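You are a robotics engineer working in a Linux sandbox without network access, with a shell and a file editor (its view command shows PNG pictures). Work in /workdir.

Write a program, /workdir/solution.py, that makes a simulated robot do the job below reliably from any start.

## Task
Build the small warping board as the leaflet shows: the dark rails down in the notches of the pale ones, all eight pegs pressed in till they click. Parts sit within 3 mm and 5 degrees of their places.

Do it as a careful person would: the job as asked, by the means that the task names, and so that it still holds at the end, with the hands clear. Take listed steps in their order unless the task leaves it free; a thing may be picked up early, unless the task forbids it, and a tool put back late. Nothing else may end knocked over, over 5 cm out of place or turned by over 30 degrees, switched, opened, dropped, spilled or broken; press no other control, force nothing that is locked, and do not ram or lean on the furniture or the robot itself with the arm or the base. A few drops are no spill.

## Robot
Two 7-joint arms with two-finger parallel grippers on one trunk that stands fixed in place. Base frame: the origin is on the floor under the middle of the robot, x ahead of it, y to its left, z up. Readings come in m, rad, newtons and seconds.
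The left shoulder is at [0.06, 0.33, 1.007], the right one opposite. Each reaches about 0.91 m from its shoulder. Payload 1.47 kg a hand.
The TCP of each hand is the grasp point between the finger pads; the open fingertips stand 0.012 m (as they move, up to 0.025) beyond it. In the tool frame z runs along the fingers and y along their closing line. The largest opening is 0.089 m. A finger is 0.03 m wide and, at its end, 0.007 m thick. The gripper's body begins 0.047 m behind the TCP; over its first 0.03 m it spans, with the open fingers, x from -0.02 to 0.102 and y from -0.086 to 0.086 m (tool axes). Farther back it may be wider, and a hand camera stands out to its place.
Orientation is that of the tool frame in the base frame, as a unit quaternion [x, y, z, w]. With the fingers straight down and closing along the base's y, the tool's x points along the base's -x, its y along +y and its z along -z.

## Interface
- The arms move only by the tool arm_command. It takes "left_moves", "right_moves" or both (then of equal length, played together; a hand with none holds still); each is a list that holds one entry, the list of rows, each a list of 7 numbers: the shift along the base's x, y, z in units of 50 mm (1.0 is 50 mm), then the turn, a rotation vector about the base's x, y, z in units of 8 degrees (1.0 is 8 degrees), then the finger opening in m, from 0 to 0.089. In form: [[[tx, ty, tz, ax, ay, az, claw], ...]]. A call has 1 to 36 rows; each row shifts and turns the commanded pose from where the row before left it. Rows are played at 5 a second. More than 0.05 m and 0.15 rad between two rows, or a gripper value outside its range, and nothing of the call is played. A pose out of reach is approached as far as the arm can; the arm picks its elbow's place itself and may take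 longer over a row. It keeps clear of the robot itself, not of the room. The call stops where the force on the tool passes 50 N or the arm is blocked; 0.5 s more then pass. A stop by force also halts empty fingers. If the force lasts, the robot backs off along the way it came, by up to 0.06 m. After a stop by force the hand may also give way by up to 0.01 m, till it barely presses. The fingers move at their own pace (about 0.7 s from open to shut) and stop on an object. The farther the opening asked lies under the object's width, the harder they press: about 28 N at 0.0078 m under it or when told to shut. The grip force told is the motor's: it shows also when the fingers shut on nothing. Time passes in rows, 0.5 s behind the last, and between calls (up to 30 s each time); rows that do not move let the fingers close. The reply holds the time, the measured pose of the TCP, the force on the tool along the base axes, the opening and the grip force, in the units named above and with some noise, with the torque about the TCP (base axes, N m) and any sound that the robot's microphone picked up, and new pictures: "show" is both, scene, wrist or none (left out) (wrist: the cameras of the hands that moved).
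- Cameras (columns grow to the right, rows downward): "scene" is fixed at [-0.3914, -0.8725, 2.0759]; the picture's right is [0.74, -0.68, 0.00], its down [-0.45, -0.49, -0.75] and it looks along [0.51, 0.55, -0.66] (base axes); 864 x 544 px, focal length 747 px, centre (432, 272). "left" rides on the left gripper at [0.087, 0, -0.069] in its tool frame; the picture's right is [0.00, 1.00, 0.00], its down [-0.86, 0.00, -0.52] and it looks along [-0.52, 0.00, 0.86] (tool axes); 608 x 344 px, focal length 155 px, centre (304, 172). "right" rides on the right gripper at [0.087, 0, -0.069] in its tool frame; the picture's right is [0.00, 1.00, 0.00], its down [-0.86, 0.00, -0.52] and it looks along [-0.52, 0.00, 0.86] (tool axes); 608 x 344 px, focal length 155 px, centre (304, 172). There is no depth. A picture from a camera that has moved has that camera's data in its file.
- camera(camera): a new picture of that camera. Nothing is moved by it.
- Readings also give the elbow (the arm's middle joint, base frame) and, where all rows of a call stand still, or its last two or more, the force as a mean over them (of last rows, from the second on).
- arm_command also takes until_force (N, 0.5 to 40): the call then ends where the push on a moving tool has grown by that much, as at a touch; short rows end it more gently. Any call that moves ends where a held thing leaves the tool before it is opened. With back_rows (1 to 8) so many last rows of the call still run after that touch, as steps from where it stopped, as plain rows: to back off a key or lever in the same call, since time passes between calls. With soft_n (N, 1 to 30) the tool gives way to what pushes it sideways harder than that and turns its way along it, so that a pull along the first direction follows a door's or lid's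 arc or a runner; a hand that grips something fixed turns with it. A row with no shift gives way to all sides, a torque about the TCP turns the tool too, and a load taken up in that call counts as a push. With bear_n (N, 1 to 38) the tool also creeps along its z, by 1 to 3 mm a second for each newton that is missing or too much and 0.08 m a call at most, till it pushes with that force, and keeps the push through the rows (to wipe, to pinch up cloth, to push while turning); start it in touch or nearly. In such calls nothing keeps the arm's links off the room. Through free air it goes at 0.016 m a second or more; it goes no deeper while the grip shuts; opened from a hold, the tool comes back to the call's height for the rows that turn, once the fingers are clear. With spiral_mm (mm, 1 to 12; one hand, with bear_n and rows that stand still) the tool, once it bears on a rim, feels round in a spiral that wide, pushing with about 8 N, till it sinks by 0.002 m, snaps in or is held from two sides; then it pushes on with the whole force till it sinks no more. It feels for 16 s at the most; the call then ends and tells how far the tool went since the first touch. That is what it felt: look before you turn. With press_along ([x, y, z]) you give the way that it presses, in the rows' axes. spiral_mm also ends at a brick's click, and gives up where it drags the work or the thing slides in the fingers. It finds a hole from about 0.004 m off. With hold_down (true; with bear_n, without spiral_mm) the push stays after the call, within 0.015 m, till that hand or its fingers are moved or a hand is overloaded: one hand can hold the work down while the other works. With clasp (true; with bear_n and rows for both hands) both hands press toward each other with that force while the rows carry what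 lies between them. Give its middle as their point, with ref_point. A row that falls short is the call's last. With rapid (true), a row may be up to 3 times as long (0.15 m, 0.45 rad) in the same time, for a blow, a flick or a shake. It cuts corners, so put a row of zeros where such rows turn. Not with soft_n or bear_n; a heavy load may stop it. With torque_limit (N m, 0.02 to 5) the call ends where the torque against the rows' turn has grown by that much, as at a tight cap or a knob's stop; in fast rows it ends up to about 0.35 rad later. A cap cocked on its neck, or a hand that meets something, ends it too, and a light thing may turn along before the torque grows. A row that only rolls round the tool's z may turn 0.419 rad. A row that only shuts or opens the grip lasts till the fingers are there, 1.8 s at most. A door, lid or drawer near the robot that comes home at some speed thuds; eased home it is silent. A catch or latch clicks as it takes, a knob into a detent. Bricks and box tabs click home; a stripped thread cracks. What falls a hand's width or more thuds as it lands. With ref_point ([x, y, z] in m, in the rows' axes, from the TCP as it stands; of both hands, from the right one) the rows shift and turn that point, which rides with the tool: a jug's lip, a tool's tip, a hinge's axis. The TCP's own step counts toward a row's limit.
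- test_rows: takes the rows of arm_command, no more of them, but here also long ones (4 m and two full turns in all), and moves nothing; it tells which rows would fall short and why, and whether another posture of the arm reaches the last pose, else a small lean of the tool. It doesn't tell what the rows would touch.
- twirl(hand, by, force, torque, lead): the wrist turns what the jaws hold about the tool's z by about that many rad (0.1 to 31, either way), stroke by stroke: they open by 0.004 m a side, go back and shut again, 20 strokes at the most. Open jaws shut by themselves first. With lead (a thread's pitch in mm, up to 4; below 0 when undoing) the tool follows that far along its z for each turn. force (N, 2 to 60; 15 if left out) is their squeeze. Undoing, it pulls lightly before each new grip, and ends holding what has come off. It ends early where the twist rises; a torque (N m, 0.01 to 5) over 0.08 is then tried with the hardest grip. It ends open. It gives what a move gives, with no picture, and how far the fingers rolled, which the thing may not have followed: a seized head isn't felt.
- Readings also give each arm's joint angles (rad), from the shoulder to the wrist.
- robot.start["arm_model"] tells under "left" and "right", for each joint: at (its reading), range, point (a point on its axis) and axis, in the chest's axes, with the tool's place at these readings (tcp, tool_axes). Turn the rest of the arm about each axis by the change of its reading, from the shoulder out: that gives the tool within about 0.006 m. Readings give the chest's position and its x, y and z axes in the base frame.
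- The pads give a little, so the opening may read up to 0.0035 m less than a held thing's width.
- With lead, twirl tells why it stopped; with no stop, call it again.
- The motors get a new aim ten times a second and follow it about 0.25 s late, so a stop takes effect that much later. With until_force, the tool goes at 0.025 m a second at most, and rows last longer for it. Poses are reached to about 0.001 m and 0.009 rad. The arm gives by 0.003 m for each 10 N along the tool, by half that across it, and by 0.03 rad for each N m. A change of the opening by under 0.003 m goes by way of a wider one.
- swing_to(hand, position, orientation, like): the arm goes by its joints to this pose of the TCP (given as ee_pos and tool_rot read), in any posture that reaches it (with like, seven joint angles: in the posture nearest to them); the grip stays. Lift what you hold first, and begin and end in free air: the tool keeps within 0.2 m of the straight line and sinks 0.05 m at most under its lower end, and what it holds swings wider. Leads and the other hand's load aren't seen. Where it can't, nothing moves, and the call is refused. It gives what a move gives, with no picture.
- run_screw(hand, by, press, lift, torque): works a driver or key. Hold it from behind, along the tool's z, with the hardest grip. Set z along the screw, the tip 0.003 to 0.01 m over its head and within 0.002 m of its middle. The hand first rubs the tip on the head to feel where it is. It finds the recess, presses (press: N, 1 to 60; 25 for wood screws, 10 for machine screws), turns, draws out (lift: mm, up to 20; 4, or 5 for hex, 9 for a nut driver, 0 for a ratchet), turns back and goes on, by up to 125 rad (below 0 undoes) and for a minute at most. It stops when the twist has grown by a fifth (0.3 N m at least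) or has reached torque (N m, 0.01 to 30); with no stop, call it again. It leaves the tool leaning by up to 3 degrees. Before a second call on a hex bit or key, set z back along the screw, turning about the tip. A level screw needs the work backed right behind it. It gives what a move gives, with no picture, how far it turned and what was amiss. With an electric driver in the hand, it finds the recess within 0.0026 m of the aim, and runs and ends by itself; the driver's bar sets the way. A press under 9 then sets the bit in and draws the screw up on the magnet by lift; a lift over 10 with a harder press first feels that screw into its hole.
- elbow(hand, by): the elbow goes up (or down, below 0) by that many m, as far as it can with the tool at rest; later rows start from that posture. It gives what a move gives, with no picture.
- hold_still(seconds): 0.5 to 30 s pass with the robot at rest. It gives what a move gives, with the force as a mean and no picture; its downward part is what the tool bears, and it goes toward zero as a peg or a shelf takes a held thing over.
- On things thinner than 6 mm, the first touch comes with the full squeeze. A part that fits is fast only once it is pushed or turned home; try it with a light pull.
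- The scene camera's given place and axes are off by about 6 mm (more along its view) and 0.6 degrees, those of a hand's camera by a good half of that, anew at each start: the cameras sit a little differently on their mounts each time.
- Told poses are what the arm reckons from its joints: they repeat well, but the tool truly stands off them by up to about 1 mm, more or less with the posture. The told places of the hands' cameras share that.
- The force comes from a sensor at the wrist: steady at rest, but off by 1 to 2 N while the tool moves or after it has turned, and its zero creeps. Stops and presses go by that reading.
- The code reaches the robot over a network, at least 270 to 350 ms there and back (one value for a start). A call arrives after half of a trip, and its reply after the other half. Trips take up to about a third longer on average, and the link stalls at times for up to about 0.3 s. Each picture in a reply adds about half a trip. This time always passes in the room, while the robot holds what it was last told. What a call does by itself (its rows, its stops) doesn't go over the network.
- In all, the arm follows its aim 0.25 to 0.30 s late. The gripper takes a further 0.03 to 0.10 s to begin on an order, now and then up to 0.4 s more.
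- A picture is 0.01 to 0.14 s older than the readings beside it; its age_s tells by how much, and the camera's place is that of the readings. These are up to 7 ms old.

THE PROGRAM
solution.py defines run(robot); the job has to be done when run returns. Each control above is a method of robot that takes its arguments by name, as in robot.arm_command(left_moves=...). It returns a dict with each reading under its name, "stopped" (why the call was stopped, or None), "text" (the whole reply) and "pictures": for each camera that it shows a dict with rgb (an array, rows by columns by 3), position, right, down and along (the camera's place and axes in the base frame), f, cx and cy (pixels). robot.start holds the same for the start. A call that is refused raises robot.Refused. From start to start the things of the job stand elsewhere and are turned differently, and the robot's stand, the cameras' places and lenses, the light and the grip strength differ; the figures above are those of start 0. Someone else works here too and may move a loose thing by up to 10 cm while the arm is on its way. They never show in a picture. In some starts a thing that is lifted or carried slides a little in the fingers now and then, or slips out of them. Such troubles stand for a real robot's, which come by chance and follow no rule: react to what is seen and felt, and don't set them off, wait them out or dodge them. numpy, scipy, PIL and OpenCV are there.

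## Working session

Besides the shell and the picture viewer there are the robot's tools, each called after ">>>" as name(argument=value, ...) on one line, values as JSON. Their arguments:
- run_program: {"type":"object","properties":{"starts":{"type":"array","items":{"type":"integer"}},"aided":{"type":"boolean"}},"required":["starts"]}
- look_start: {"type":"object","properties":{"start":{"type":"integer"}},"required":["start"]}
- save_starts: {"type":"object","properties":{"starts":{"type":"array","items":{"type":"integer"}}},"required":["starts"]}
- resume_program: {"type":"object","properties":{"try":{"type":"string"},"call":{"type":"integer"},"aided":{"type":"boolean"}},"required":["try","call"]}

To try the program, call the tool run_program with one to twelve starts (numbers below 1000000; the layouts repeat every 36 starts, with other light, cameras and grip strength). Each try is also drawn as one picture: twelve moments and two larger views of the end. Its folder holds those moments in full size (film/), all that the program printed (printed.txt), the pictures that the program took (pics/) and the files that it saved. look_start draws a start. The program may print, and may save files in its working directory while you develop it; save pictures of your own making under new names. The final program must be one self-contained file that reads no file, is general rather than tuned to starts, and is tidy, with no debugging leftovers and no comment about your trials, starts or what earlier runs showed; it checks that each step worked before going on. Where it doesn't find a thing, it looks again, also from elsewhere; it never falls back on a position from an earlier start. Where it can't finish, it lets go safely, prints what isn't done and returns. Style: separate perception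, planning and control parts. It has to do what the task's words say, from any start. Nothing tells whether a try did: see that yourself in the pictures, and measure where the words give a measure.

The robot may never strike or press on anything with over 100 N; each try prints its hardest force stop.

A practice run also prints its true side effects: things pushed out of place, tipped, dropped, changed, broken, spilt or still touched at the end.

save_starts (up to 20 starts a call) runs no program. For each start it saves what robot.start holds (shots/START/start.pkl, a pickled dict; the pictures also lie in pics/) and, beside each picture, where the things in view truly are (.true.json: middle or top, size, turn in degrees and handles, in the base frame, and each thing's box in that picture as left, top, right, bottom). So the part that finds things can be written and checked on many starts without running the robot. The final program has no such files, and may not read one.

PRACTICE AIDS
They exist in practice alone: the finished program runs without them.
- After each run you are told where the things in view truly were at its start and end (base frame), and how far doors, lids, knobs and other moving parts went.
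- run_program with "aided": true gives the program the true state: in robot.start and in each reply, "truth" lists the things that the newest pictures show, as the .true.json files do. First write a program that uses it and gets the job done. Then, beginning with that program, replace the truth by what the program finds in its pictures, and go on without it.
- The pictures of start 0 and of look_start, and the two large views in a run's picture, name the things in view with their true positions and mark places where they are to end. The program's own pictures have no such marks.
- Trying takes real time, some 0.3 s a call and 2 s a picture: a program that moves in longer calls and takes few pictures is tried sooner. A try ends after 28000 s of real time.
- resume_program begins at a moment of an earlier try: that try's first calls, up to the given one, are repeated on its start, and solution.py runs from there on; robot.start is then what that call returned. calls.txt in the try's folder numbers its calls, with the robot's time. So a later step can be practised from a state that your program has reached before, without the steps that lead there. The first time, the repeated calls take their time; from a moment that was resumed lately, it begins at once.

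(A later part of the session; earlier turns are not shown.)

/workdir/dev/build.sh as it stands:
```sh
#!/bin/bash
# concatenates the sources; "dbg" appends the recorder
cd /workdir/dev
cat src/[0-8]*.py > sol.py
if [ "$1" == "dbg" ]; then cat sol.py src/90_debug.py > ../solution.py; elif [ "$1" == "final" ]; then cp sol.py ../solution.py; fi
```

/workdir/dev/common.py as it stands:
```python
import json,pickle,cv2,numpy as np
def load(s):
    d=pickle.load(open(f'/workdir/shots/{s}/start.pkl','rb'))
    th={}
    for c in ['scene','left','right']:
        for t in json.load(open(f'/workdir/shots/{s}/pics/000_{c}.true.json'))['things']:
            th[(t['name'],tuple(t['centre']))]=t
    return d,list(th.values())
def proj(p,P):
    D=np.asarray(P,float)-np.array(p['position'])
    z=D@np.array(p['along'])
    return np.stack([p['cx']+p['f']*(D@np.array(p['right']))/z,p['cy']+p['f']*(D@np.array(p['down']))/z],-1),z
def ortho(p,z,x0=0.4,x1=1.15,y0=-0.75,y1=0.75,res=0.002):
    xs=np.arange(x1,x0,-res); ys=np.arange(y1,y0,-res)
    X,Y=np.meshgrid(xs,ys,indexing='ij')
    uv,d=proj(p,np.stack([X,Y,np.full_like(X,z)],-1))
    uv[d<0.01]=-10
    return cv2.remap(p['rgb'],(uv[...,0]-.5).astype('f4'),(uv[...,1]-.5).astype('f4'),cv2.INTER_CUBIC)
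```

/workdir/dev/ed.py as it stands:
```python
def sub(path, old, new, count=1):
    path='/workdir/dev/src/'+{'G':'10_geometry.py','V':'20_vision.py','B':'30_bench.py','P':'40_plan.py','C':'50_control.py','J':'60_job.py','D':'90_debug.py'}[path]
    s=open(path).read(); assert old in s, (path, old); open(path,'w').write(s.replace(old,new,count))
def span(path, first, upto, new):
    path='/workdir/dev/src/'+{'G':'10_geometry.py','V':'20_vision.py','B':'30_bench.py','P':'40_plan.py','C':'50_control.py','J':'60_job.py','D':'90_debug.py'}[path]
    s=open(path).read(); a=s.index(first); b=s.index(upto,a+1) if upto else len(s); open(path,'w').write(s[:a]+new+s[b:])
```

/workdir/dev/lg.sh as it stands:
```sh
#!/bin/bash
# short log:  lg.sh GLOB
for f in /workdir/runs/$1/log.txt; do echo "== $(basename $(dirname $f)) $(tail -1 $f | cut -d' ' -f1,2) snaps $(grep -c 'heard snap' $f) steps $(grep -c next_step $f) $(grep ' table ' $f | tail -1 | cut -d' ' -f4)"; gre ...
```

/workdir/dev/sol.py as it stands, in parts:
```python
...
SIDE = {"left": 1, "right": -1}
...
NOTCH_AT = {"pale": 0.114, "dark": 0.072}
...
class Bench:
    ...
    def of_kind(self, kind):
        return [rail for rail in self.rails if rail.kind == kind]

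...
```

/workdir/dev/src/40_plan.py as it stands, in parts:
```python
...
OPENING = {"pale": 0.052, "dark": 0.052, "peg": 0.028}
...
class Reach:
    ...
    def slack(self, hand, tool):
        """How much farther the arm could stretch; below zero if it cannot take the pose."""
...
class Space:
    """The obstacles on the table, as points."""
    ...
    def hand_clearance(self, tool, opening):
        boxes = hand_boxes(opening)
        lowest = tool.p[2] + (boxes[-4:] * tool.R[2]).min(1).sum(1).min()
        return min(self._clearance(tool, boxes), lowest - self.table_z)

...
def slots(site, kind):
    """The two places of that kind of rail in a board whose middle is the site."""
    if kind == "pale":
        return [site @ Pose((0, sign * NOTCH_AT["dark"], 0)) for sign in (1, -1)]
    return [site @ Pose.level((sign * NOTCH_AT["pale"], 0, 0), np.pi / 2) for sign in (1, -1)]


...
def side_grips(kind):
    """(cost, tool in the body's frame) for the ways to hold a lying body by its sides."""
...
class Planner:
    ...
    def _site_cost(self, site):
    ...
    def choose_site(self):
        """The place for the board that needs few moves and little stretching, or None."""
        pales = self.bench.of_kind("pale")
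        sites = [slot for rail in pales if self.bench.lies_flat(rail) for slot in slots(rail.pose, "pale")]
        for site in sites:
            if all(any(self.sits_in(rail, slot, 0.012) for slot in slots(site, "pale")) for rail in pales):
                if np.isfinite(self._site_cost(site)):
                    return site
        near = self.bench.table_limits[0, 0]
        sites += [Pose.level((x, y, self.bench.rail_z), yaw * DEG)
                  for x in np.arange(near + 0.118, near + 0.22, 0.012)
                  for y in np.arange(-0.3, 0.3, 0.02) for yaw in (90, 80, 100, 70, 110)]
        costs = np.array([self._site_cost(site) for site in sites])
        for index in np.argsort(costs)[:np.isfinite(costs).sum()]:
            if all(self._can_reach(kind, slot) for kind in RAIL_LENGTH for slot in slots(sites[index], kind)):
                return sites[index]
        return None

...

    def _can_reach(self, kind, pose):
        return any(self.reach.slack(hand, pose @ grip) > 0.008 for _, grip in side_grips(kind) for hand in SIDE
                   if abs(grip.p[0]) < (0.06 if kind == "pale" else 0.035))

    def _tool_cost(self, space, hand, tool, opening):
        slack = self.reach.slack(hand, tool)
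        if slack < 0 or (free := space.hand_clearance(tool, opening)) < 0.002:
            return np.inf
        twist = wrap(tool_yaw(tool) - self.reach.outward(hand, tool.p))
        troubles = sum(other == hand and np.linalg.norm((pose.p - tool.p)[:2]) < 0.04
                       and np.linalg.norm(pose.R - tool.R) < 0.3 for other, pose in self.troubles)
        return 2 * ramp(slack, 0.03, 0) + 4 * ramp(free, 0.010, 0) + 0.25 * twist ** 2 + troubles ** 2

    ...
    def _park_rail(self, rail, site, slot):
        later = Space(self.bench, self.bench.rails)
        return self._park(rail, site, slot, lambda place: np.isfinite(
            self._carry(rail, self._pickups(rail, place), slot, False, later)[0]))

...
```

```bash
cd /workdir/dev; export OMP_NUM_THREADS=1; cat > e.py <<'EOF'
from ed import *
span('P','    def _can_reach(self, kind, pose):','    def _tool_cost(','''    def _is_workable(self, site, space, margin):
        """Whether for each rail's place a hand has that much reach and room to spare."""
        return all(any(self.reach.slack(hand, slot @ grip) > margin
                       and space.hand_clearance(slot @ grip, OPENING[kind]) > margin
                       for _, grip in side_grips(kind) if abs(grip.p[0]) < NOTCH_AT[kind] / 2 for hand in SIDE)
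                   for kind in RAIL_LENGTH for slot in slots(site, kind))

''')
sub('P','''        pales = self.bench.of_kind("pale")
        sites = [slot for''','''        pales, space = self.bench.of_kind("pale"), Space(self.bench, self.bench.rails)
        sites = [slot for''')
sub('P','if np.isfinite(self._site_cost(site)):','if np.isfinite(self._site_cost(site)) and self._is_workable(site, space, 0.003):')
sub('P','if all(self._can_reach(kind, slot) for kind in RAIL_LENGTH for slot in slots(sites[index], kind)):','if self._is_workable(sites[index], space, 0.009):')
sub('P','later = Space(self.bench, self.bench.rails)','later = Space(self.bench, self.bench.rails if site else [rail])')
EOF
python3 e.py; ./build.sh dbg; grep -n "_is_workable" -A1 src/40_plan.py | head -30; (python3 t_plan.py > /tmp/p1.txt 2>&1; cat /tmp/p1.txt | cut -c1-170); grep -h BAD /tmp/f1.txt /tmp/f2.txt | cut -c1-130
```

```text
286:                if np.isfinite(self._site_cost(site)) and self._is_workable(site, space, 0.003):
287-                    return site
--
294:            if self._is_workable(sites[index], space, 0.009):
295-                return sites[index]
--
300:    def _is_workable(self, site, space, margin):
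301-        """Whether for each rail's place a hand has that much reach and room to spare."""
0 pa-r15/2 paJl30/3 daJr15/2 daJr42/30 l25 l15 l15 l15 l15 l15 l15 l15 | 0.680 0.10 0 edge 0.550 2s
1 paJl15/2 daJr0/0 daJr15/2 l15 r15 l15 l15 l15 l35 l25 l15 | 0.662 -0.07 5 edge 0.500 1s
2 pa-r0/0 paJl15/2 daJr15/2 daJr30/28 l15 l25 l15 l15 l15 l15 l15 l15 | 0.654 0.08 0 edge 0.500 2s
3 paJl0/0 daJr0/0 DRAGdar daJr15/2 l25 r25 l15 l15 l15 l35 l15 l15 | 0.679 -0.05 15 edge 0.503 2s
4 pa-r0/25 paJr42/5 da-r0/75 daJr0/0 DRAGdar daJr15/27 l25 r15 l25 l15 r25 l15 l35 l15 | 0.678 -0.12 0 edge 0.548 3s
5 paJr0/0 daJr0/0 daJr15/2 l15 l35 l15 l15 l15 l25 l15 l15 | 0.654 -0.00 -3 edge 0.503 2s
6 pa-r0/0 paJr15/2 daJr0/0 daJr0/0 l15 r35 l15 l15 l15 l35 l15 l25 | 0.652 -0.10 0 edge 0.498 2s
7 pa-r0/0 paJl15/2 daJr0/0 daJr30/28 l15 l15 l15 l15 l15 l15 l15 l15 | 0.661 0.10 0 edge 0.495 2s
8 paJr30/3 daJr0/0 daJr15/2 l25 r15 l25 l15 l15 r35 l35 l15 | 0.682 -0.09 -1 edge 0.503 2s
9 paJl30/3 daJr0/0 daJr15/2 l15 r35 l15 l15 l15 l35 l15 l15 | 0.670 -0.05 7 edge 0.500 2s
10 pa-r15/2 paJr0/0 daJr0/0 daJl42/5 l15 l25 l15 l15 l15 l15 l15 l15 | 0.613 0.00 0 edge 0.495 3s
11 da-r0/0 pa-l15/2 paJl30/28 daJr0/0 daJr15/2 l15 r15 l15 l15 l15 l25 l15 l15 | 0.652 -0.06 0 edge 0.498 4s
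12 pa-l15/2 DRAGpal paJl15/2 daJr0/0 daJr30/3 l25 l15 l15 l15 l15 l15 l15 l15 | 0.666 0.04 0 edge 0.548 2s
13 pa-r0/0 paJl30/3 daJr0/0 daJr15/2 l15 r25 l15 l15 l25 l15 l15 l15 | 0.652 -0.04 0 edge 0.498 2s
14 pa-r0/0 paJl30/54 daJr0/0 daJr15/2 l15 l25 l15 l15 l15 l15 l15 l15 | 0.649 0.02 0 edge 0.495 2s
15 pa-r0/0 paJr30/3 daJr15/2 daJr30/3 l25 l15 l15 l15 l15 l15 l15 l15 | 0.649 0.04 0 edge 0.495 3s
16 paJl15/2 daJr15/2 daJr30/3 l15 l25 l15 l15 l15 l15 l15 l15 | 0.652 0.05 3 edge 0.498 2s
17 paJr0/0 daJr0/0 daJr15/2 r25 l15 l15 l15 l15 l35 l15 l25 | 0.631 -0.11 -3 edge 0.503 2s
18 paJl30/3 daJr0/0 daJr15/2 l15 l35 l15 l15 l15 l15 l15 l15 | 0.651 0.01 3 edge 0.498 2s
19 paJl30/3 daJr0/25 daJr15/2 l15 l25 l15 l15 l15 l15 l15 l15 | 0.634 -0.01 -2 edge 0.503 2s
20 pa-l15/2 paJr0/0 daJr0/0 daJr30/28 l25 l15 l15 l15 l15 l15 l15 l15 | 0.654 0.08 -0 edge 0.500 3s
21 paJl15/2 daJr0/0 daJr30/28 l15 l15 l15 l15 l15 l15 l15 l15 | 0.647 0.09 0 edge 0.498 2s
22 pa-r0/0 paJr42/55 daJr0/0 daJr30/3 l15 l25 l15 l15 l15 l15 l15 l15 | 0.666 0.04 0 edge 0.548 2s
23 pa-r0/0 da-r15/2 paJr42/30 daJr15/2 daJr0/0 r15 r15 l25 l15 l15 r15 l15 l35 | 0.661 -0.14 0 edge 0.495 3s
24 paJr30/3 daJr0/0 daJr15/2 l15 r25 l15 l15 l15 l25 l15 l15 | 0.666 -0.02 2 edge 0.500 2s
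25 paJl0/0 daJr15/2 daJl15/2 l25 l15 l15 l15 l15 l15 l15 l15 | 0.682 0.11 5 edge 0.498 2s
26 pa-r0/0 paJl30/3 daJr0/0 daJr30/3 l15 l35 l15 l15 l15 l25 l15 l15 | 0.666 0.02 0 edge 0.548 2s
27 paJl0/0 daJr0/0 daJr15/2 l15 r15 l15 l15 l35 l15 l25 l15 | 0.676 -0.05 -5 edge 0.493 1s
28 pa-r0/0 paJl30/28 daJr15/2 daJr15/2 l15 r25 l15 l15 l25 l15 l15 l15 | 0.649 -0.02 0 edge 0.495 2s
29 pa-l0/0 da-r0/0 paJr30/28 daJr0/0 daJr15/2 l15 r15 l15 l15 l35 l15 l25 l15 | 0.652 -0.08 0 edge 0.498 3s
30 paJl0/0 daJr0/0 daJr15/2 l15 r25 l15 l15 l35 l15 l15 l15 | 0.673 -0.04 6 edge 0.498 2s
31 pa-l0/0 paJr42/30 daJr0/0 daJr30/3 l15 l25 l15 l15 l15 l15 l15 l15 | 0.654 0.04 0 edge 0.500 2s
32 pa-l0/0 paJr0/0 daJr0/0 daJr30/22 l15 l35 l15 l15 l15 l25 l15 l15 | 0.625 -0.06 0 edge 0.495 3s
33 paJl0/0 daJr15/2 da-r30/3 daJl30/28 l25 l15 l15 l15 l15 l15 l15 l15 | 0.684 0.13 1 edge 0.550 3s
34 pa-l15/2 pa-l30/79 paJr15/2 daJr0/0 daJr15/2 l25 r25 l25 l15 r35 l15 l35 l15 | 0.678 -0.10 0 edge 0.548 3s
35 paJl15/2 daJr0/0 daJr15/2 r15 l25 l15 l15 l15 r25 l35 l15 | 0.652 -0.14 0 edge 0.500 2s
23 BAD [mv] da-r0/25 paJl30/3 daJr0/0 da-r15/2 da-r15/2 da-r15/2 da-r15/2 da-r15/2 da-r15/2 da-r15/2 da-r15/2 da-r15/2 da-r15/2 da
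31 BAD pa-l0/0 paJr42/30 [mv] daJr15/2 daJr30/3 l15 l25 l15 l15 l15 l15 l15 [drop] DRAGpel DRAGpel DRAGpel DRAGpel DRAGpel DRAGpel
59 BAD da-r15/27 paJl30/3 daJr0/0 [mv] da-r15/2 da-r15/2 da-r15/2 da-r15/2 da-r15/2 da-r15/2 da-r15/2 da-r15/2 da-r15/2 da-r15/2 d
74 BAD [mv] pa-r0/0 paJl15/2 daJr15/2 daJr30/28 l15 l25 l15 l15 l15 l15 l15 [drop] DRAGpel DRAGpel DRAGpel DRAGpel DRAGpel DRAGpel
95 BAD da-r15/27 [mv] paJl30/28 daJr0/0 da-r15/2 da-r15/2 da-r15/2 da-r15/2 da-r15/2 da-r15/2 da-r15/2 da-r15/2 da-r15/2 da-r15/2 
118 BAD pa-r15/2 [mv] paJr0/0 daJr0/0 daJl42/5 l15 l25 l15 l15 l15 l15 l15 [drop] DRAGpel DRAGpel DRAGpel DRAGpel DRAGpel DRAGpel 
131 BAD da-r15/27 [mv] paJl30/3 daJr0/0 da-r15/2 da-r15/2 da-r15/2 da-r15/2 da-r15/2 da-r15/2 da-r15/2 da-r15/2 da-r15/2 da-r15/2 
141 BAD paJl0/0 [mv] daJr15/2 da-r30/3 daJl30/28 l25 l15 l15 l15 l15 [drop] DRAGpel DRAGpel DRAGpel DRAGpel DRAGpel DRAGpel DRAGpe
```

>>> run_program(starts=[12,13,14,15,16,17,18,19,20,22,23,24], aided=true)

```text
start 12: the program ran to its end; ended at 1084 s after 432 calls; force stops 0; side effects: sb peg1 on the floor; picture: runs/019_start12/film.png
truly, at the start (base frame, m): long pale rail middle [0.683, -0.003, 0.75], turned -84.0 degrees; long pale rail middle [0.834, 0.036, 0.75], turned -89.0 degrees; short dark rail middle [0.727, -0.214, 0.75], turned -7.0 degrees; short dark rail middle [0.802, -0.319, 0.75], turned -10.0 degrees; board peg middle [0.599, 0.362, 0.793], turned -148.0 degrees; board peg middle [0.625, 0.32, 0.793], turned -148.0 degrees; board peg middle [0.651, 0.277, 0.793], turned -148.0 degrees; board peg middle [0.678, 0.234, 0.793], turned -148.0 degrees; board peg middle [0.65, 0.394, 0.793], turned -148.0 degrees; board peg middle [0.676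, 0.351, 0.793], turned -148.0 degrees; board peg middle [0.703, 0.308, 0.793], turned -148.0 degrees; board peg middle [0.729, 0.266, 0.793], turned -148.0 degrees; door lever middle [0.389, 0.772, 1.021], turned to -0.0 degrees (shut 0.0, open 40.0); door middle [0.1, 0.772, 0.999], turned to 0.0 degrees (shut 0.0, open 100.0)
truly, at the end (base frame, m): long pale rail middle [0.551, -0.07, 0.75], turned -118.0 degrees; long pale rail middle [0.677, -0.138, 0.75], turned -118.0 degrees; short dark rail middle [0.561, -0.205, 0.75], turned -28.0 degrees; short dark rail middle [0.667, -0.003, 0.75], turned -28.0 degrees; board peg middle [0.533, -0.104, 0.789], turned 151.0 degrees; board peg middle [0.229, 0.188, 0.009], turned 83.0 degrees; board peg middle [0.498, -0.171, 0.789], turned 175.0 degrees; board peg middle [0.624, -0.239, 0.789], turned -150.0 degrees; board peg middle [0.569, -0.037, 0.789], turned 82.0 degrees; board peg middle [0.659, -0.172, 0.789], turned -167.0 degrees; board peg middle [0.604, 0.031, 0.789], turned -167.0 degrees; board peg middle [0.73, -0.037, 0.789], turned -161.0 degrees; peg stand middle [0.663, 0.314, 0.752], turned -58.0 degrees
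truly, parts that move: door lever turns from 0 (shut) to 40 (open) degrees: -0 at the start, -0 to -0 on the way, -0 at the end; door turns from 0 (shut) to 100 (open) degrees: 0 at the start, 0 to 0 on the way, 0 at the end
Taking stock: a pale rail is not where it was.
Taking stock: the left arm does not reach its goal.
Taking stock: the left arm does not reach its goal.
Taking stock: the left arm was stopped in row 15 (left hand): the arm was blocked (hand on something outside); the commanded pose is now the measured one.
Not done: 1 of the eight pegs have not clicked in.

start 13: the program ran to its end; ended at 765 s after 307 calls; force stops 0; side effects: none; picture: runs/019_start13/film.png
truly, at the start (base frame, m): long pale rail middle [0.681, -0.106, 0.75], turned -8.0 degrees; long pale rail middle [0.76, 0.152, 0.75], turned -89.0 degrees; short dark rail middle [0.622, -0.233, 0.75], turned -4.0 degrees; short dark rail middle [0.66, -0.304, 0.75], turned -3.0 degrees; board peg middle [0.577, 0.385, 0.793], turned -173.0 degrees; board peg middle [0.582, 0.335, 0.793], turned -173.0 degrees; board peg middle [0.588, 0.285, 0.793], turned -173.0 degrees; board peg middle [0.594, 0.236, 0.793], turned -173.0 degrees; board peg middle [0.636, 0.392, 0.793], turned -173.0 degrees; board peg middle [0.642, 0.342, 0.793], turned -173.0 degrees; board peg middle [0.648, 0.292, 0.793], turned -173.0 degrees; board peg middle [0.654, 0.243, 0.793], turned -173.0 degrees; door lever middle [0.339, 0.772, 1.021], turned to -0.0 degrees (shut 0.0, open 40.0); door middle [0.05, 0.772, 0.999], turned to 0.0 degrees (shut 0.0, open 100.0)
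truly, at the end (base frame, m): long pale rail middle [0.577, -0.034, 0.75], turned 92.0 degrees; long pale rail middle [0.721, -0.031, 0.75], turned -88.0 degrees; short dark rail middle [0.653, -0.146, 0.75], turned 1.0 degrees; short dark rail middle [0.646, 0.082, 0.75], turned 1.0 degrees; board peg middle [0.721, 0.007, 0.789], turned 156.0 degrees; board peg middle [0.723, -0.069, 0.789], turned 122.0 degrees; board peg middle [0.718, 0.083, 0.789], turned 126.0 degrees; board peg middle [0.725, -0.145, 0.789], turned 161.0 degrees; board peg middle [0.577, 0.004, 0.789], turned 149.0 degrees; board peg middle [0.578, -0.071, 0.789], turned 107.0 degrees; board peg middle [0.574, 0.08, 0.789], turned -149.0 degrees; board peg middle [0.58, -0.148, 0.789], turned -146.0 degrees; peg stand middle [0.615, 0.313, 0.752], turned -83.0 degrees
truly, parts that move: door lever turns from 0 (shut) to 40 (open) degrees: -0 at the start, -0 to -0 on the way, -0 at the end; door turns from 0 (shut) to 100 (open) degrees: 0 at the start, 0 to 0 on the way, 0 at the end
Done: the rails are joined, and all eight pegs have clicked.

start 14: the program ran to its end; ended at 525 s after 232 calls; force stops 0; side effects: none; picture: runs/019_start14/film.png
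truly, at the start (base frame, m): long pale rail middle [0.628, -0.091, 0.75], turned 74.0 degrees; long pale rail middle [0.769, -0.043, 0.75], turned -79.0 degrees; short dark rail middle [0.652, -0.273, 0.75], turned 0.0 degrees; short dark rail middle [0.648, -0.357, 0.75], turned 16.0 degrees; board peg middle [0.67, 0.386, 0.793], turned 179.0 degrees; board peg middle [0.668, 0.336, 0.793], turned 179.0 degrees; board peg middle [0.667, 0.286, 0.793], turned 179.0 degrees; board peg middle [0.666, 0.236, 0.793], turned 179.0 degrees; board peg middle [0.73, 0.385, 0.793], turned 179.0 degrees; board peg middle [0.728, 0.335, 0.793], turned 179.0 degrees; board peg middle [0.727, 0.285, 0.793], turned 179.0 degrees; board peg middle [0.726, 0.235, 0.793], turned 179.0 degrees; door lever middle [0.339, 0.722, 1.021], turned to -0.0 degrees (shut 0.0, open 40.0); door middle [0.05, 0.722, 0.999], turned to 0.0 degrees (shut 0.0, open 100.0)
truly, at the end (base frame, m): long pale rail middle [0.574, 0.02, 0.75], turned 91.0 degrees; long pale rail middle [0.718, 0.022, 0.75], turned -89.0 degrees; short dark rail middle [0.647, -0.093, 0.75], turned 1.0 degrees; short dark rail middle [0.644, 0.135, 0.75], turned 1.0 degrees; board peg middle [0.573, 0.057, 0.789], turned 144.0 degrees; board peg middle [0.575, -0.019, 0.789], turned 110.0 degrees; board peg middle [0.572, 0.134, 0.789], turned 114.0 degrees; board peg middle [0.576, -0.094, 0.788], turned 102.0 degrees; board peg middle [0.717, 0.059, 0.789], turned 150.0 degrees; board peg middle [0.718, -0.016, 0.789], turned 115.0 degrees; board peg middle [0.716, 0.136, 0.789], turned 118.0 degrees; board peg middle [0.72, -0.092, 0.789], turned 107.0 degrees; peg stand middle [0.697, 0.311, 0.752], turned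 -92.0 degrees
truly, parts that move: door lever turns from 0 (shut) to 40 (open) degrees: -0 at the start, -0 to -0 on the way, -0 at the end; door turns from 0 (shut) to 100 (open) degrees: 0 at the start, 0 to 0 on the way, 0 at the end
Done: the rails are joined, and all eight pegs have clicked.

start 15: the program ran to its end; ended at 569 s after 241 calls; force stops 0; side effects: none; picture: runs/019_start15/film.png
truly, at the start (base frame, m): long pale rail middle [0.589, 0.02, 0.75], turned -109.0 degrees; long pale rail middle [0.747, -0.022, 0.75], turned -109.0 degrees; short dark rail middle [0.755, -0.243, 0.75], turned -22.0 degrees; short dark rail middle [0.654, -0.372, 0.75], turned -20.0 degrees; board peg middle [0.564, 0.394, 0.793], turned -160.0 degrees; board peg middle [0.581, 0.347, 0.793], turned -160.0 degrees; board peg middle [0.598, 0.3, 0.793], turned -160.0 degrees; board peg middle [0.615, 0.253, 0.793], turned -160.0 degrees; board peg middle [0.62, 0.415, 0.793], turned -160.0 degrees; board peg middle [0.637, 0.368, 0.793], turned -160.0 degrees; board peg middle [0.654, 0.321, 0.793], turned -160.0 degrees; board peg middle [0.671, 0.274, 0.793], turned -160.0 degrees; door lever middle [0.339, 0.722, 1.021], turned to -0.0 degrees (shut 0.0, open 40.0); door middle [0.05, 0.722, 0.999], turned to 0.0 degrees (shut 0.0, open 100.0)
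truly, at the end (base frame, m): long pale rail middle [0.581, 0.043, 0.75], turned -91.0 degrees; long pale rail middle [0.725, 0.038, 0.75], turned -91.0 degrees; short dark rail middle [0.651, -0.073, 0.75], turned -2.0 degrees; short dark rail middle [0.655, 0.155, 0.75], turned -2.0 degrees; board peg middle [0.726, 0.076, 0.788], turned 170.0 degrees; board peg middle [0.725, 0.0, 0.789], turned -142.0 degrees; board peg middle [0.728, 0.152, 0.789], turned -139.0 degrees; board peg middle [0.723, -0.076, 0.789], turned -125.0 degrees; board peg middle [0.583, 0.081, 0.789], turned 166.0 degrees; board peg middle [0.581, 0.005, 0.789], turned -150.0 degrees; board peg middle [0.584, 0.157, 0.789], turned -143.0 degrees; board peg middle [0.579, -0.071, 0.789], turned -158.0 degrees; peg stand middle [0.618, 0.334, 0.752], turned -70.0 degrees; door lever middle [0.339, 0.722, 1.021], turned to -0.0 degrees (shut 0.0, open 40.0)
truly, parts that move: door lever turns from 0 (shut) to 40 (open) degrees: -0 at the start, -0 to -0 on the way, -0 at the end; door turns from 0 (shut) to 100 (open) degrees: 0 at the start, 0 to 0 on the way, 0 at the end
Done: the rails are joined, and all eight pegs have clicked.

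start 16: the program ran to its end; ended at 607 s after 261 calls; force stops 0; side effects: none; picture: runs/019_start16/film.png
truly, at the start (base frame, m): long pale rail middle [0.58, 0.043, 0.75], turned -87.0 degrees; long pale rail middle [0.728, 0.035, 0.75], turned 110.0 degrees; short dark rail middle [0.766, -0.223, 0.75], turned -10.0 degrees; short dark rail middle [0.616, -0.319, 0.75], turned 166.0 degrees; board peg middle [0.634, 0.438, 0.793], turned 164.0 degrees; board peg middle [0.62, 0.39, 0.793], turned 164.0 degrees; board peg middle [0.606, 0.342, 0.793], turned 164.0 degrees; board peg middle [0.592, 0.294, 0.793], turned 164.0 degrees; board peg middle [0.692, 0.421, 0.793], turned 164.0 degrees; board peg middle [0.677, 0.373, 0.793], turned 164.0 degrees; board peg middle [0.663, 0.325, 0.793], turned 164.0 degrees; board peg middle [0.649, 0.277, 0.793], turned 164.0 degrees; door lever middle [0.339, 0.772, 1.021], turned to -0.0 degrees (shut 0.0, open 40.0); door middle [0.05, 0.772, 0.999], turned to 0.0 degrees (shut 0.0, open 100.0)
truly, at the end (base frame, m): long pale rail middle [0.578, 0.041, 0.75], turned -88.0 degrees; long pale rail middle [0.722, 0.046, 0.75], turned 92.0 degrees; short dark rail middle [0.654, -0.07, 0.75], turned 2.0 degrees; short dark rail middle [0.646, 0.158, 0.75], turned -178.0 degrees; board peg middle [0.721, 0.084, 0.789], turned 125.0 degrees; board peg middle [0.724, 0.008, 0.789], turned 107.0 degrees; board peg middle [0.718, 0.16, 0.789], turned 124.0 degrees; board peg middle [0.726, -0.068, 0.789], turned 114.0 degrees; board peg middle [0.577, 0.079, 0.789], turned 130.0 degrees; board peg middle [0.58, 0.003, 0.789], turned 103.0 degrees; board peg middle [0.574, 0.155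, 0.789], turned 122.0 degrees; board peg middle [0.582, -0.073, 0.789], turned 93.0 degrees; peg stand middle [0.641, 0.357, 0.752], turned -106.0 degrees
truly, parts that move: door lever turns from 0 (shut) to 40 (open) degrees: -0 at the start, -0 to -0 on the way, -0 at the end; door turns from 0 (shut) to 100 (open) degrees: 0 at the start, 0 to 0 on the way, 0 at the end
Done: the rails are joined, and all eight pegs have clicked.

start 17: the program ran to its end; ended at 525 s after 222 calls; force stops 0; side effects: none; picture: runs/019_start17/film.png
truly, at the start (base frame, m): long pale rail middle [0.6, -0.143, 0.75], turned -103.0 degrees; long pale rail middle [0.703, -0.112, 0.75], turned 87.0 degrees; short dark rail middle [0.787, -0.374, 0.75], turned 13.0 degrees; short dark rail middle [0.677, -0.465, 0.75], turned 172.0 degrees; board peg middle [0.628, 0.242, 0.793], turned -161.0 degrees; board peg middle [0.644, 0.194, 0.793], turned -161.0 degrees; board peg middle [0.66, 0.147, 0.793], turned -161.0 degrees; board peg middle [0.676, 0.1, 0.793], turned -161.0 degrees; board peg middle [0.685, 0.261, 0.793], turned -161.0 degrees; board peg middle [0.701, 0.214, 0.793], turned -161.0 degrees; board peg middle [0.717, 0.166, 0.793], turned -161.0 degrees; board peg middle [0.733, 0.119, 0.793], turned -161.0 degrees; door lever middle [0.339, 0.622, 1.021], turned to -0.0 degrees (shut 0.0, open 40.0); door middle [0.05, 0.622, 0.999], turned to 0.0 degrees (shut 0.0, open 100.0)
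truly, at the end (base frame, m): long pale rail middle [0.559, -0.108, 0.75], turned -92.0 degrees; long pale rail middle [0.703, -0.114, 0.75], turned 88.0 degrees; short dark rail middle [0.636, 0.003, 0.75], turned -3.0 degrees; short dark rail middle [0.627, -0.225, 0.75], turned 177.0 degrees; board peg middle [0.561, -0.07, 0.789], turned 169.0 degrees; board peg middle [0.558, -0.146, 0.789], turned -168.0 degrees; board peg middle [0.564, 0.006, 0.789], turned -153.0 degrees; board peg middle [0.699, -0.228, 0.789], turned 149.0 degrees; board peg middle [0.705, -0.076, 0.789], turned 161.0 degrees; board peg middle [0.702, -0.152, 0.789], turned 113.0 degrees; board peg middle [0.708, 0.0, 0.79], turned -150.0 degrees; board peg middle [0.555, -0.222, 0.789], turned -168.0 degrees; door lever middle [0.339, 0.622, 1.021], turned to -0.0 degrees (shut 0.0, open 40.0); peg stand middle [0.68, 0.18, 0.752], turned -72.0 degrees
truly, parts that move: door lever turns from 0 (shut) to 40 (open) degrees: -0 at the start, -0 to -0 on the way, -0 at the end; door turns from 0 (shut) to 100 (open) degrees: 0 at the start, 0 to 0 on the way, 0 at the end
Done: the rails are joined, and all eight pegs have clicked.

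start 18: the program ran to its end; ended at 586 s after 254 calls; force stops 0; side effects: none; picture: runs/019_start18/film.png
truly, at the start (base frame, m): long pale rail middle [0.579, 0.008, 0.75], turned -87.0 degrees; long pale rail middle [0.738, 0.095, 0.75], turned 93.0 degrees; short dark rail middle [0.667, -0.239, 0.75], turned 13.0 degrees; short dark rail middle [0.705, -0.372, 0.75], turned 12.0 degrees; board peg middle [0.557, 0.41, 0.793], turned 175.0 degrees; board peg middle [0.553, 0.36, 0.793], turned 175.0 degrees; board peg middle [0.55, 0.31, 0.793], turned 175.0 degrees; board peg middle [0.546, 0.26, 0.793], turned 175.0 degrees; board peg middle [0.617, 0.405, 0.793], turned 175.0 degrees; board peg middle [0.613, 0.355, 0.793], turned 175.0 degrees; board peg middle [0.609, 0.305, 0.793], turned 175.0 degrees; board peg middle [0.605, 0.255, 0.793], turned 175.0 degrees; peg stand middle [0.581, 0.333, 0.752], turned -95.0 degrees
truly, at the end (base frame, m): long pale rail middle [0.572, 0.007, 0.75], turned -87.0 degrees; long pale rail middle [0.716, 0.014, 0.75], turned 93.0 degrees; short dark rail middle [0.65, -0.103, 0.75], turned 3.0 degrees; short dark rail middle [0.637, 0.124, 0.75], turned 3.0 degrees; board peg middle [0.714, 0.053, 0.789], turned 145.0 degrees; board peg middle [0.574, -0.031, 0.789], turned 102.0 degrees; board peg middle [0.566, 0.12, 0.789], turned 121.0 degrees; board peg middle [0.722, -0.1, 0.789], turned 128.0 degrees; board peg middle [0.57, 0.045, 0.789], turned 140.0 degrees; board peg middle [0.718, -0.024, 0.79], turned 110.0 degrees; board peg middle [0.709, 0.128, 0.789], turned 126.0 degrees; board peg middle [0.579, -0.107, 0.79], turned 95.0 degrees; peg stand middle [0.581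, 0.332, 0.752], turned -95.0 degrees
Done: the rails are joined, and all eight pegs have clicked.

start 19: the program ran to its end; ended at 755 s after 323 calls; force stops 0; side effects: none; picture: runs/019_start19/film.png
truly, at the start (base frame, m): long pale rail middle [0.562, -0.007, 0.75], turned -92.0 degrees; long pale rail middle [0.751, 0.028, 0.75], turned -74.0 degrees; short dark rail middle [0.636, -0.155, 0.75], turned -92.0 degrees; short dark rail middle [0.633, -0.304, 0.75], turned 1.0 degrees; board peg middle [0.723, 0.443, 0.793], turned 153.0 degrees; board peg middle [0.7, 0.399, 0.793], turned 153.0 degrees; board peg middle [0.678, 0.355, 0.793], turned 153.0 degrees; board peg middle [0.655, 0.31, 0.793], turned 153.0 degrees; board peg middle [0.777, 0.416, 0.793], turned 153.0 degrees; board peg middle [0.754, 0.371, 0.793], turned 153.0 degrees; board peg middle [0.731, 0.327, 0.793], turned 153.0 degrees; board peg middle [0.708, 0.283, 0.793], turned 153.0 degrees; door lever middle [0.339, 0.772, 1.021], turned to -0.0 degrees (shut 0.0, open 40.0); door middle [0.05, 0.772, 0.999], turned to 0.0 degrees (shut 0.0, open 100.0)
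truly, at the end (base frame, m): long pale rail middle [0.556, -0.005, 0.75], turned -91.0 degrees; long pale rail middle [0.7, -0.009, 0.75], turned -91.0 degrees; short dark rail middle [0.625, -0.121, 0.75], turned 178.0 degrees; short dark rail middle [0.631, 0.107, 0.75], turned -2.0 degrees; board peg middle [0.702, 0.029, 0.789], turned 120.0 degrees; board peg middle [0.7, -0.047, 0.789], turned 103.0 degrees; board peg middle [0.703, 0.105, 0.789], turned 122.0 degrees; board peg middle [0.697, -0.123, 0.789], turned 111.0 degrees; board peg middle [0.557, 0.033, 0.789], turned 116.0 degrees; board peg middle [0.555, -0.043, 0.789], turned 101.0 degrees; board peg middle [0.559, 0.109, 0.79], turned 122.0 degrees; board peg middle [0.553, -0.119, 0.789], turned 90.0 degrees; peg stand middle [0.716, 0.362, 0.752], turned -117.0 degrees
truly, parts that move: door lever turns from 0 (shut) to 40 (open) degrees: -0 at the start, -0 to -0 on the way, -0 at the end; door turns from 0 (shut) to 100 (open) degrees: 0 at the start, 0 to 0 on the way, 0 at the end
Taking stock: a part slipped out of the left hand.
Taking stock: a pale rail is not where it was.
Taking stock: a part slipped out of the right hand.
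Done: the rails are joined, and all eight pegs have clicked.

start 20: the program ran to its end; ended at 562 s after 242 calls; force stops 0; side effects: none; picture: runs/019_start20/film.png
truly, at the start (base frame, m): long pale rail middle [0.531, 0.043, 0.75], turned 93.0 degrees; long pale rail middle [0.679, 0.033, 0.75], turned -62.0 degrees; short dark rail middle [0.663, -0.186, 0.75], turned -2.0 degrees; short dark rail middle [0.66, -0.269, 0.75], turned 11.0 degrees; board peg middle [0.619, 0.446, 0.793], turned 180.0 degrees; board peg middle [0.619, 0.396, 0.793], turned 180.0 degrees; board peg middle [0.618, 0.346, 0.793], turned 180.0 degrees; board peg middle [0.618, 0.296, 0.793], turned 180.0 degrees; board peg middle [0.679, 0.445, 0.793], turned 180.0 degrees; board peg middle [0.679, 0.395, 0.793], turned 180.0 degrees; board peg middle [0.678, 0.345, 0.793], turned 180.0 degrees; board peg middle [0.678, 0.295, 0.793], turned 180.0 degrees; door lever middle [0.339, 0.822, 1.021], turned to -0.0 degrees (shut 0.0, open 40.0); door middle [0.05, 0.822, 0.999], turned to 0.0 degrees (shut 0.0, open 100.0)
truly, at the end (base frame, m): long pale rail middle [0.567, 0.078, 0.75], turned 90.0 degrees; long pale rail middle [0.711, 0.079, 0.75], turned -90.0 degrees; short dark rail middle [0.64, -0.035, 0.75], turned 0.0 degrees; short dark rail middle [0.638, 0.193, 0.75], turned 0.0 degrees; board peg middle [0.566, 0.116, 0.788], turned 145.0 degrees; board peg middle [0.567, 0.04, 0.788], turned 120.0 degrees; board peg middle [0.566, 0.192, 0.789], turned 131.0 degrees; board peg middle [0.568, -0.036, 0.789], turned 100.0 degrees; board peg middle [0.712, 0.117, 0.789], turned 151.0 degrees; board peg middle [0.712, 0.041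, 0.789], turned 114.0 degrees; board peg middle [0.71, 0.193, 0.789], turned 131.0 degrees; board peg middle [0.712, -0.035, 0.79], turned 106.0 degrees; peg stand middle [0.648, 0.37, 0.752], turned -90.0 degrees
truly, parts that move: door lever turns from 0 (shut) to 40 (open) degrees: -0 at the start, -0 to -0 on the way, -0 at the end; door turns from 0 (shut) to 100 (open) degrees: 0 at the start, 0 to 0 on the way, 0 at the end
Taking stock: a part slipped out of the right hand.
Done: the rails are joined, and all eight pegs have clicked.

start 22: the program ran to its end; ended at 1056 s after 357 calls; force stops 0; side effects: sb peg0 on the floor; sb peg4 on the floor; picture: runs/019_start22/film.png
truly, at the start (base frame, m): long pale rail middle [0.656, -0.02, 0.75], turned -103.0 degrees; long pale rail middle [0.773, -0.008, 0.75], turned -92.0 degrees; short dark rail middle [0.691, -0.23, 0.75], turned 6.0 degrees; short dark rail middle [0.736, -0.329, 0.75], turned 11.0 degrees; board peg middle [0.673, 0.404, 0.793], turned 170.0 degrees; board peg middle [0.665, 0.355, 0.793], turned 170.0 degrees; board peg middle [0.656, 0.306, 0.793], turned 170.0 degrees; board peg middle [0.648, 0.256, 0.793], turned 170.0 degrees; board peg middle [0.732, 0.394, 0.793], turned 170.0 degrees; board peg middle [0.724, 0.345, 0.793], turned 170.0 degrees; board peg middle [0.715, 0.295, 0.793], turned 170.0 degrees; board peg middle [0.707, 0.246, 0.793], turned 170.0 degrees; door lever middle [0.389, 0.772, 1.021], turned to -0.0 degrees (shut 0.0, open 40.0); door middle [0.1, 0.772, 0.999], turned to 0.0 degrees (shut 0.0, open 100.0)
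truly, at the end (base frame, m): long pale rail middle [0.587, 0.043, 0.75], turned -89.0 degrees; long pale rail middle [0.731, 0.043, 0.75], turned -89.0 degrees; short dark rail middle [0.66, -0.071, 0.75], turned 0.0 degrees; short dark rail middle [0.658, 0.157, 0.75], turned 0.0 degrees; board peg middle [0.484, 0.14, 0.009], turned -121.0 degrees; board peg middle [0.588, 0.005, 0.789], turned 113.0 degrees; board peg middle [0.586, 0.157, 0.789], turned 122.0 degrees; board peg middle [0.588, -0.071, 0.79], turned 106.0 degrees; board peg middle [0.731, 0.004, 0.789], turned 107.0 degrees; board peg middle [0.73, 0.156, 0.789], turned 123.0 degrees; board peg middle [0.732, -0.072, 0.79], turned 112.0 degrees; peg stand middle [0.69, 0.325, 0.752], turned -100.0 degrees
truly, parts that move: door lever turns from 0 (shut) to 40 (open) degrees: -0 at the start, -0 to -0 on the way, -0 at the end; door turns from 0 (shut) to 100 (open) degrees: 0 at the start, 0 to 0 on the way, 0 at the end
Taking stock: a dark rail is not where it was.
Not done: 2 of the eight pegs have not clicked in.

start 23: the program ran to its end; ended at 588 s after 256 calls; force stops 0; side effects: none; picture: runs/019_start23/film.png
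truly, at the start (base frame, m): long pale rail middle [0.579, -0.104, 0.75], turned -84.0 degrees; long pale rail middle [0.738, 0.165, 0.75], turned -104.0 degrees; short dark rail middle [0.653, -0.358, 0.75], turned 13.0 degrees; short dark rail middle [0.782, -0.219, 0.75], turned 153.0 degrees; board peg middle [0.565, 0.246, 0.793], turned 179.0 degrees; board peg middle [0.565, 0.196, 0.793], turned 179.0 degrees; board peg middle [0.564, 0.146, 0.793], turned 179.0 degrees; board peg middle [0.564, 0.096, 0.793], turned 179.0 degrees; board peg middle [0.625, 0.245, 0.793], turned 179.0 degrees; board peg middle [0.625, 0.195, 0.793], turned 179.0 degrees; board peg middle [0.624, 0.145, 0.793], turned 179.0 degrees; board peg middle [0.624, 0.095, 0.793], turned 179.0 degrees; peg stand middle [0.595, 0.17, 0.752], turned -91.0 degrees
truly, at the end (base frame, m): long pale rail middle [0.591, -0.138, 0.75], turned -90.0 degrees; long pale rail middle [0.735, -0.139, 0.75], turned -90.0 degrees; short dark rail middle [0.664, -0.024, 0.75], turned 0.0 degrees; short dark rail middle [0.663, -0.252, 0.75], turned 180.0 degrees; board peg middle [0.736, -0.1, 0.79], turned -179.0 degrees; board peg middle [0.736, -0.177, 0.789], turned 145.0 degrees; board peg middle [0.592, -0.024, 0.789], turned -158.0 degrees; board peg middle [0.591, -0.252, 0.789], turned 148.0 degrees; board peg middle [0.592, -0.1, 0.789], turned 151.0 degrees; board peg middle [0.592, -0.176, 0.789], turned -151.0 degrees; board peg middle [0.736, -0.025, 0.789], turned -130.0 degrees; board peg middle [0.735, -0.253, 0.789], turned 149.0 degrees; peg stand middle [0.595, 0.17, 0.752], turned -91.0 degrees
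truly, parts that move: door turns from 0 (shut) to 100 (open) degrees: 0 at the start, 0 to 0 on the way, 0 at the end
Done: the rails are joined, and all eight pegs have clicked.

start 24: the program ran to its end; ended at 1147 s after 442 calls; force stops 0; side effects: none; picture: runs/019_start24/film.png
truly, at the start (base frame, m): long pale rail middle [0.594, -0.026, 0.75], turned -88.0 degrees; long pale rail middle [0.681, -0.048, 0.75], turned 79.0 degrees; short dark rail middle [0.654, -0.284, 0.75], turned 7.0 degrees; short dark rail middle [0.728, -0.376, 0.75], turned -168.0 degrees; board peg middle [0.683, 0.356, 0.793], turned 156.0 degrees; board peg middle [0.662, 0.31, 0.793], turned 156.0 degrees; board peg middle [0.642, 0.265, 0.793], turned 156.0 degrees; board peg middle [0.621, 0.219, 0.793], turned 156.0 degrees; board peg middle [0.737, 0.331, 0.793], turned 156.0 degrees; board peg middle [0.717, 0.286, 0.793], turned 156.0 degrees; board peg middle [0.697, 0.24, 0.793], turned 156.0 degrees; board peg middle [0.676, 0.195, 0.793], turned 156.0 degrees; door lever middle [0.339, 0.722, 1.021], turned to -0.0 degrees (shut 0.0, open 40.0); door middle [0.05, 0.722, 0.999], turned to 0.0 degrees (shut 0.0, open 100.0)
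truly, at the end (base frame, m): long pale rail middle [0.596, -0.026, 0.75], turned -88.0 degrees; long pale rail middle [0.74, -0.022, 0.75], turned 92.0 degrees; short dark rail middle [0.673, -0.138, 0.75], turned 2.0 degrees; short dark rail middle [0.663, 0.09, 0.75], turned -178.0 degrees; board peg middle [0.739, 0.016, 0.789], turned -166.0 degrees; board peg middle [0.742, -0.06, 0.789], turned 116.0 degrees; board peg middle [0.735, 0.092, 0.788], turned 120.0 degrees; board peg middle [0.745, -0.136, 0.789], turned 129.0 degrees; board peg middle [0.595, 0.011, 0.789], turned 125.0 degrees; board peg middle [0.598, -0.064, 0.789], turned 21.0 degrees; board peg middle [0.592, 0.087, 0.789], turned 116.0 degrees; board peg middle [0.601, -0.14, 0.79], turned 104.0 degrees; peg stand middle [0.679, 0.275, 0.752], turned -114.0 degrees
truly, parts that move: door lever turns from 0 (shut) to 40 (open) degrees: -0 at the start, -0 to -0 on the way, -0 at the end; door turns from 0 (shut) to 100 (open) degrees: 0 at the start, 0 to 0 on the way, 0 at the end
Taking stock: a part slipped out of the left hand.
Taking stock: a peg does not find its hole.
Done: the rails are joined, and all eight pegs have clicked.
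```

```bash
cd /workdir/dev; ./lg.sh '019_*'; grep -n "next_step" ../runs/019_start22/log.txt | cut -c1-200
```

```text
== 019_start12 [432 1083.4] snaps 7 steps 26 0.7395
[44 123.3] SETBACK a pale rail is not where it was
[263 601.6] heard thud
[347 852.2] SETBACK the left arm does not reach its goal
[354 874.5] EXTRA {'left hand out of reach, approached as far as the arm can': 'row 1 (row 1: the arm is stretched; short by 0.002 m and 0.052 rad)'}
[355 875.6] EXTRA {'left hand out of reach, approached as far as the arm can': 'row 1 (row 1: the arm is stretched; short by 0.003 m and 0.052 rad)'}
[355 875.6] SETBACK the left arm does not reach its goal
[363 897.5] EXTRA {'left hand out of reach, approached as far as the arm can': 'row 1 (row 1: the arm is stretched; short by 0.004 m and 0.017 rad)'}
[366 904.5] EXTRA {'left hand out of reach, approached as far as the arm can': 'row 6 (row 6: the arm is stretched; short by 0.022 m and 0.035 rad)'}
[367 909.0] STOPPED stopped in row 15 (left hand): the arm was blocked (hand on something outside); the commanded pose is now the measured one
[367 909.0] SETBACK the left arm was stopped in row 15 (left hand): the arm was blocked (hand on something outside); the commanded pose is now the mea
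[368 913.8] EXTRA {'left hand out of reach, approached as far as the arm can': 'row 14 (row 14: the arm is stretched; short by 0.012 m and 0.035 rad)'
== 019_start13 [307 764.6] snaps 8 steps 17 0.74
== 019_start14 [232 524.7] snaps 8 steps 14 0.7392
== 019_start15 [241 568.8] snaps 8 steps 14 0.7389
== 019_start16 [261 606.6] snaps 8 steps 14 0.7403
== 019_start17 [222 525.0] snaps 8 steps 13 0.7396
== 019_start18 [254 585.5] snaps 8 steps 14 0.7398
== 019_start19 [323 754.5] snaps 8 steps 19 0.7391
[34 104.2] STOPPED stopped in row 8 (left hand): the held thing left the tool; the commanded pose is now the measured one
[34 104.2] SETBACK a part slipped out of the left hand
[63 168.5] SETBACK a pale rail is not where it was
[111 267.1] STOPPED stopped in row 13 (right hand): the held thing left the tool; the commanded pose is now the measured one
[111 267.1] SETBACK a part slipped out of the right hand
== 019_start20 [242 561.6] snaps 8 steps 15 0.7401
[55 152.5] STOPPED stopped in row 8 (right hand): the held thing left the tool; the commanded pose is now the measured one
[55 152.5] SETBACK a part slipped out of the right hand
== 019_start22 [355 1042.3] snaps 6 steps 16 0.7394
[87 216.0] SETBACK a dark rail is not where it was
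[238 605.7] heard thud, thud
[277 723.7] heard thud
== 019_start23 [256 587.6] snaps 8 steps 15 0.7398
== 019_start24 [442 1146.2] snaps 8 steps 26 0.7409
[166 397.3] STOPPED stopped in row 18 (left hand): the held thing left the tool; the commanded pose is now the measured one
[166 397.3] SETBACK a part slipped out of the left hand
[273 695.1] SETBACK a peg does not find its hole
20:[26 82.1] next_step 0.6s Carry(pale[656.6 -20.5 749.4]y76.9 right [ 0.   0.  16.3]y0l0 [591.   40.  749.4]y90.0 False)
28:[37 113.1] next_step 0.3s Carry(pale[774.   -8.2 749.4]y-92.1 right [54.7  0.  20. ]y-180l42 [735.6  40.2 749.4]y-90.2 True)
39:[49 139.9] next_step 0.1s Carry(dark[ 691.1 -230.3  749.4]y6.0 right [ 0.   0.  16.3]y0l0 [662.6 -73.9 749.4]y-0.4 True)
58:[85 211.1] next_step 0.0s Carry(dark[ 735.6 -330.2  749.4]y10.8 right [-3.5  0.  20.5]y0l30 [664.  155.  749.4]y-0.3 True)
70:[91 224.5] next_step 0.0s Carry(dark[ 684.8 -290.2  749.4]y10.9 right [-3.5  0.  20.5]y0l30 [663.8 154.7 749.4]y-0.3 True)
100:[135 317.5] next_step 0.2s Insert(peg[648.  256.5 746.4]ax[ 0.  0. 10.] left [-1.   1.2 80.8]y-51l15 Hole(dark[662.2 -76.  749.4]y0.1 -0.0720 0))
116:[153 360.6] next_step 0.1s Insert(peg[706.9 246.1 746.4]ax[ 0.  0. 10.] left [-1.6  2.  80.4]y-52l25 Hole(dark[662.3 -76.2 749.4]y0.2 0.0720 0))
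126:[165 390.1] next_step 0.1s Insert(peg[656.3 305.7 746.4]ax[ 0.  0. 10.] left [-1.1  1.1 80.8]y-47l15 Hole(dark[662.5 151.3 749.4]y0.1 -0.0720 0))
139:[181 428.5] next_step 0.1s Insert(peg[715.5 296.2 746.4]ax[ 0.  0. 10.] left [-1.1  1.1 80.8]y-47l15 Hole(dark[663.2 151.3 749.4]y0.2 0.0720 0))
149:[193 457.4] next_step 0.2s Insert(peg[664.5 354.8 746.4]ax[ 0.  0. 10.] left [-0.9  1.3 80.8]y-54l15 Hole(pale[590.   38.2 749.4]y90.3 -0.0380 0))
159:[205 488.7] next_step 0.1s Insert(peg[724.  344.6 746.4]ax[ 0.  0. 10.] left [-1.1  1.1 80.8]y-43l15 Hole(pale[735.5  38.6 749.4]y-89.8 0.0380 0))
169:[217 525.7] next_step 0.1s Insert(peg[673.2 403.9 746.4]ax[ 0.  0. 10.] left [-0.4  1.5 80.8]y-73l15 Hole(pale[591.4  37.9 749.4]y90.0 0.0380 0))
200:[262 683.0] next_step 0.1s Insert(peg[733.2 394.2 746.4]ax[ 0.  0. 10.] left [-0.4  1.5 80.8]y-75l15 Hole(pale[587.6  42.8 749.4]y90.4 0.0380 0))
229:[305 813.9] next_step 0.1s None
253:[331 924.8] next_step 0.0s None
274:[355 1042.3] next_step 0.0s None
```

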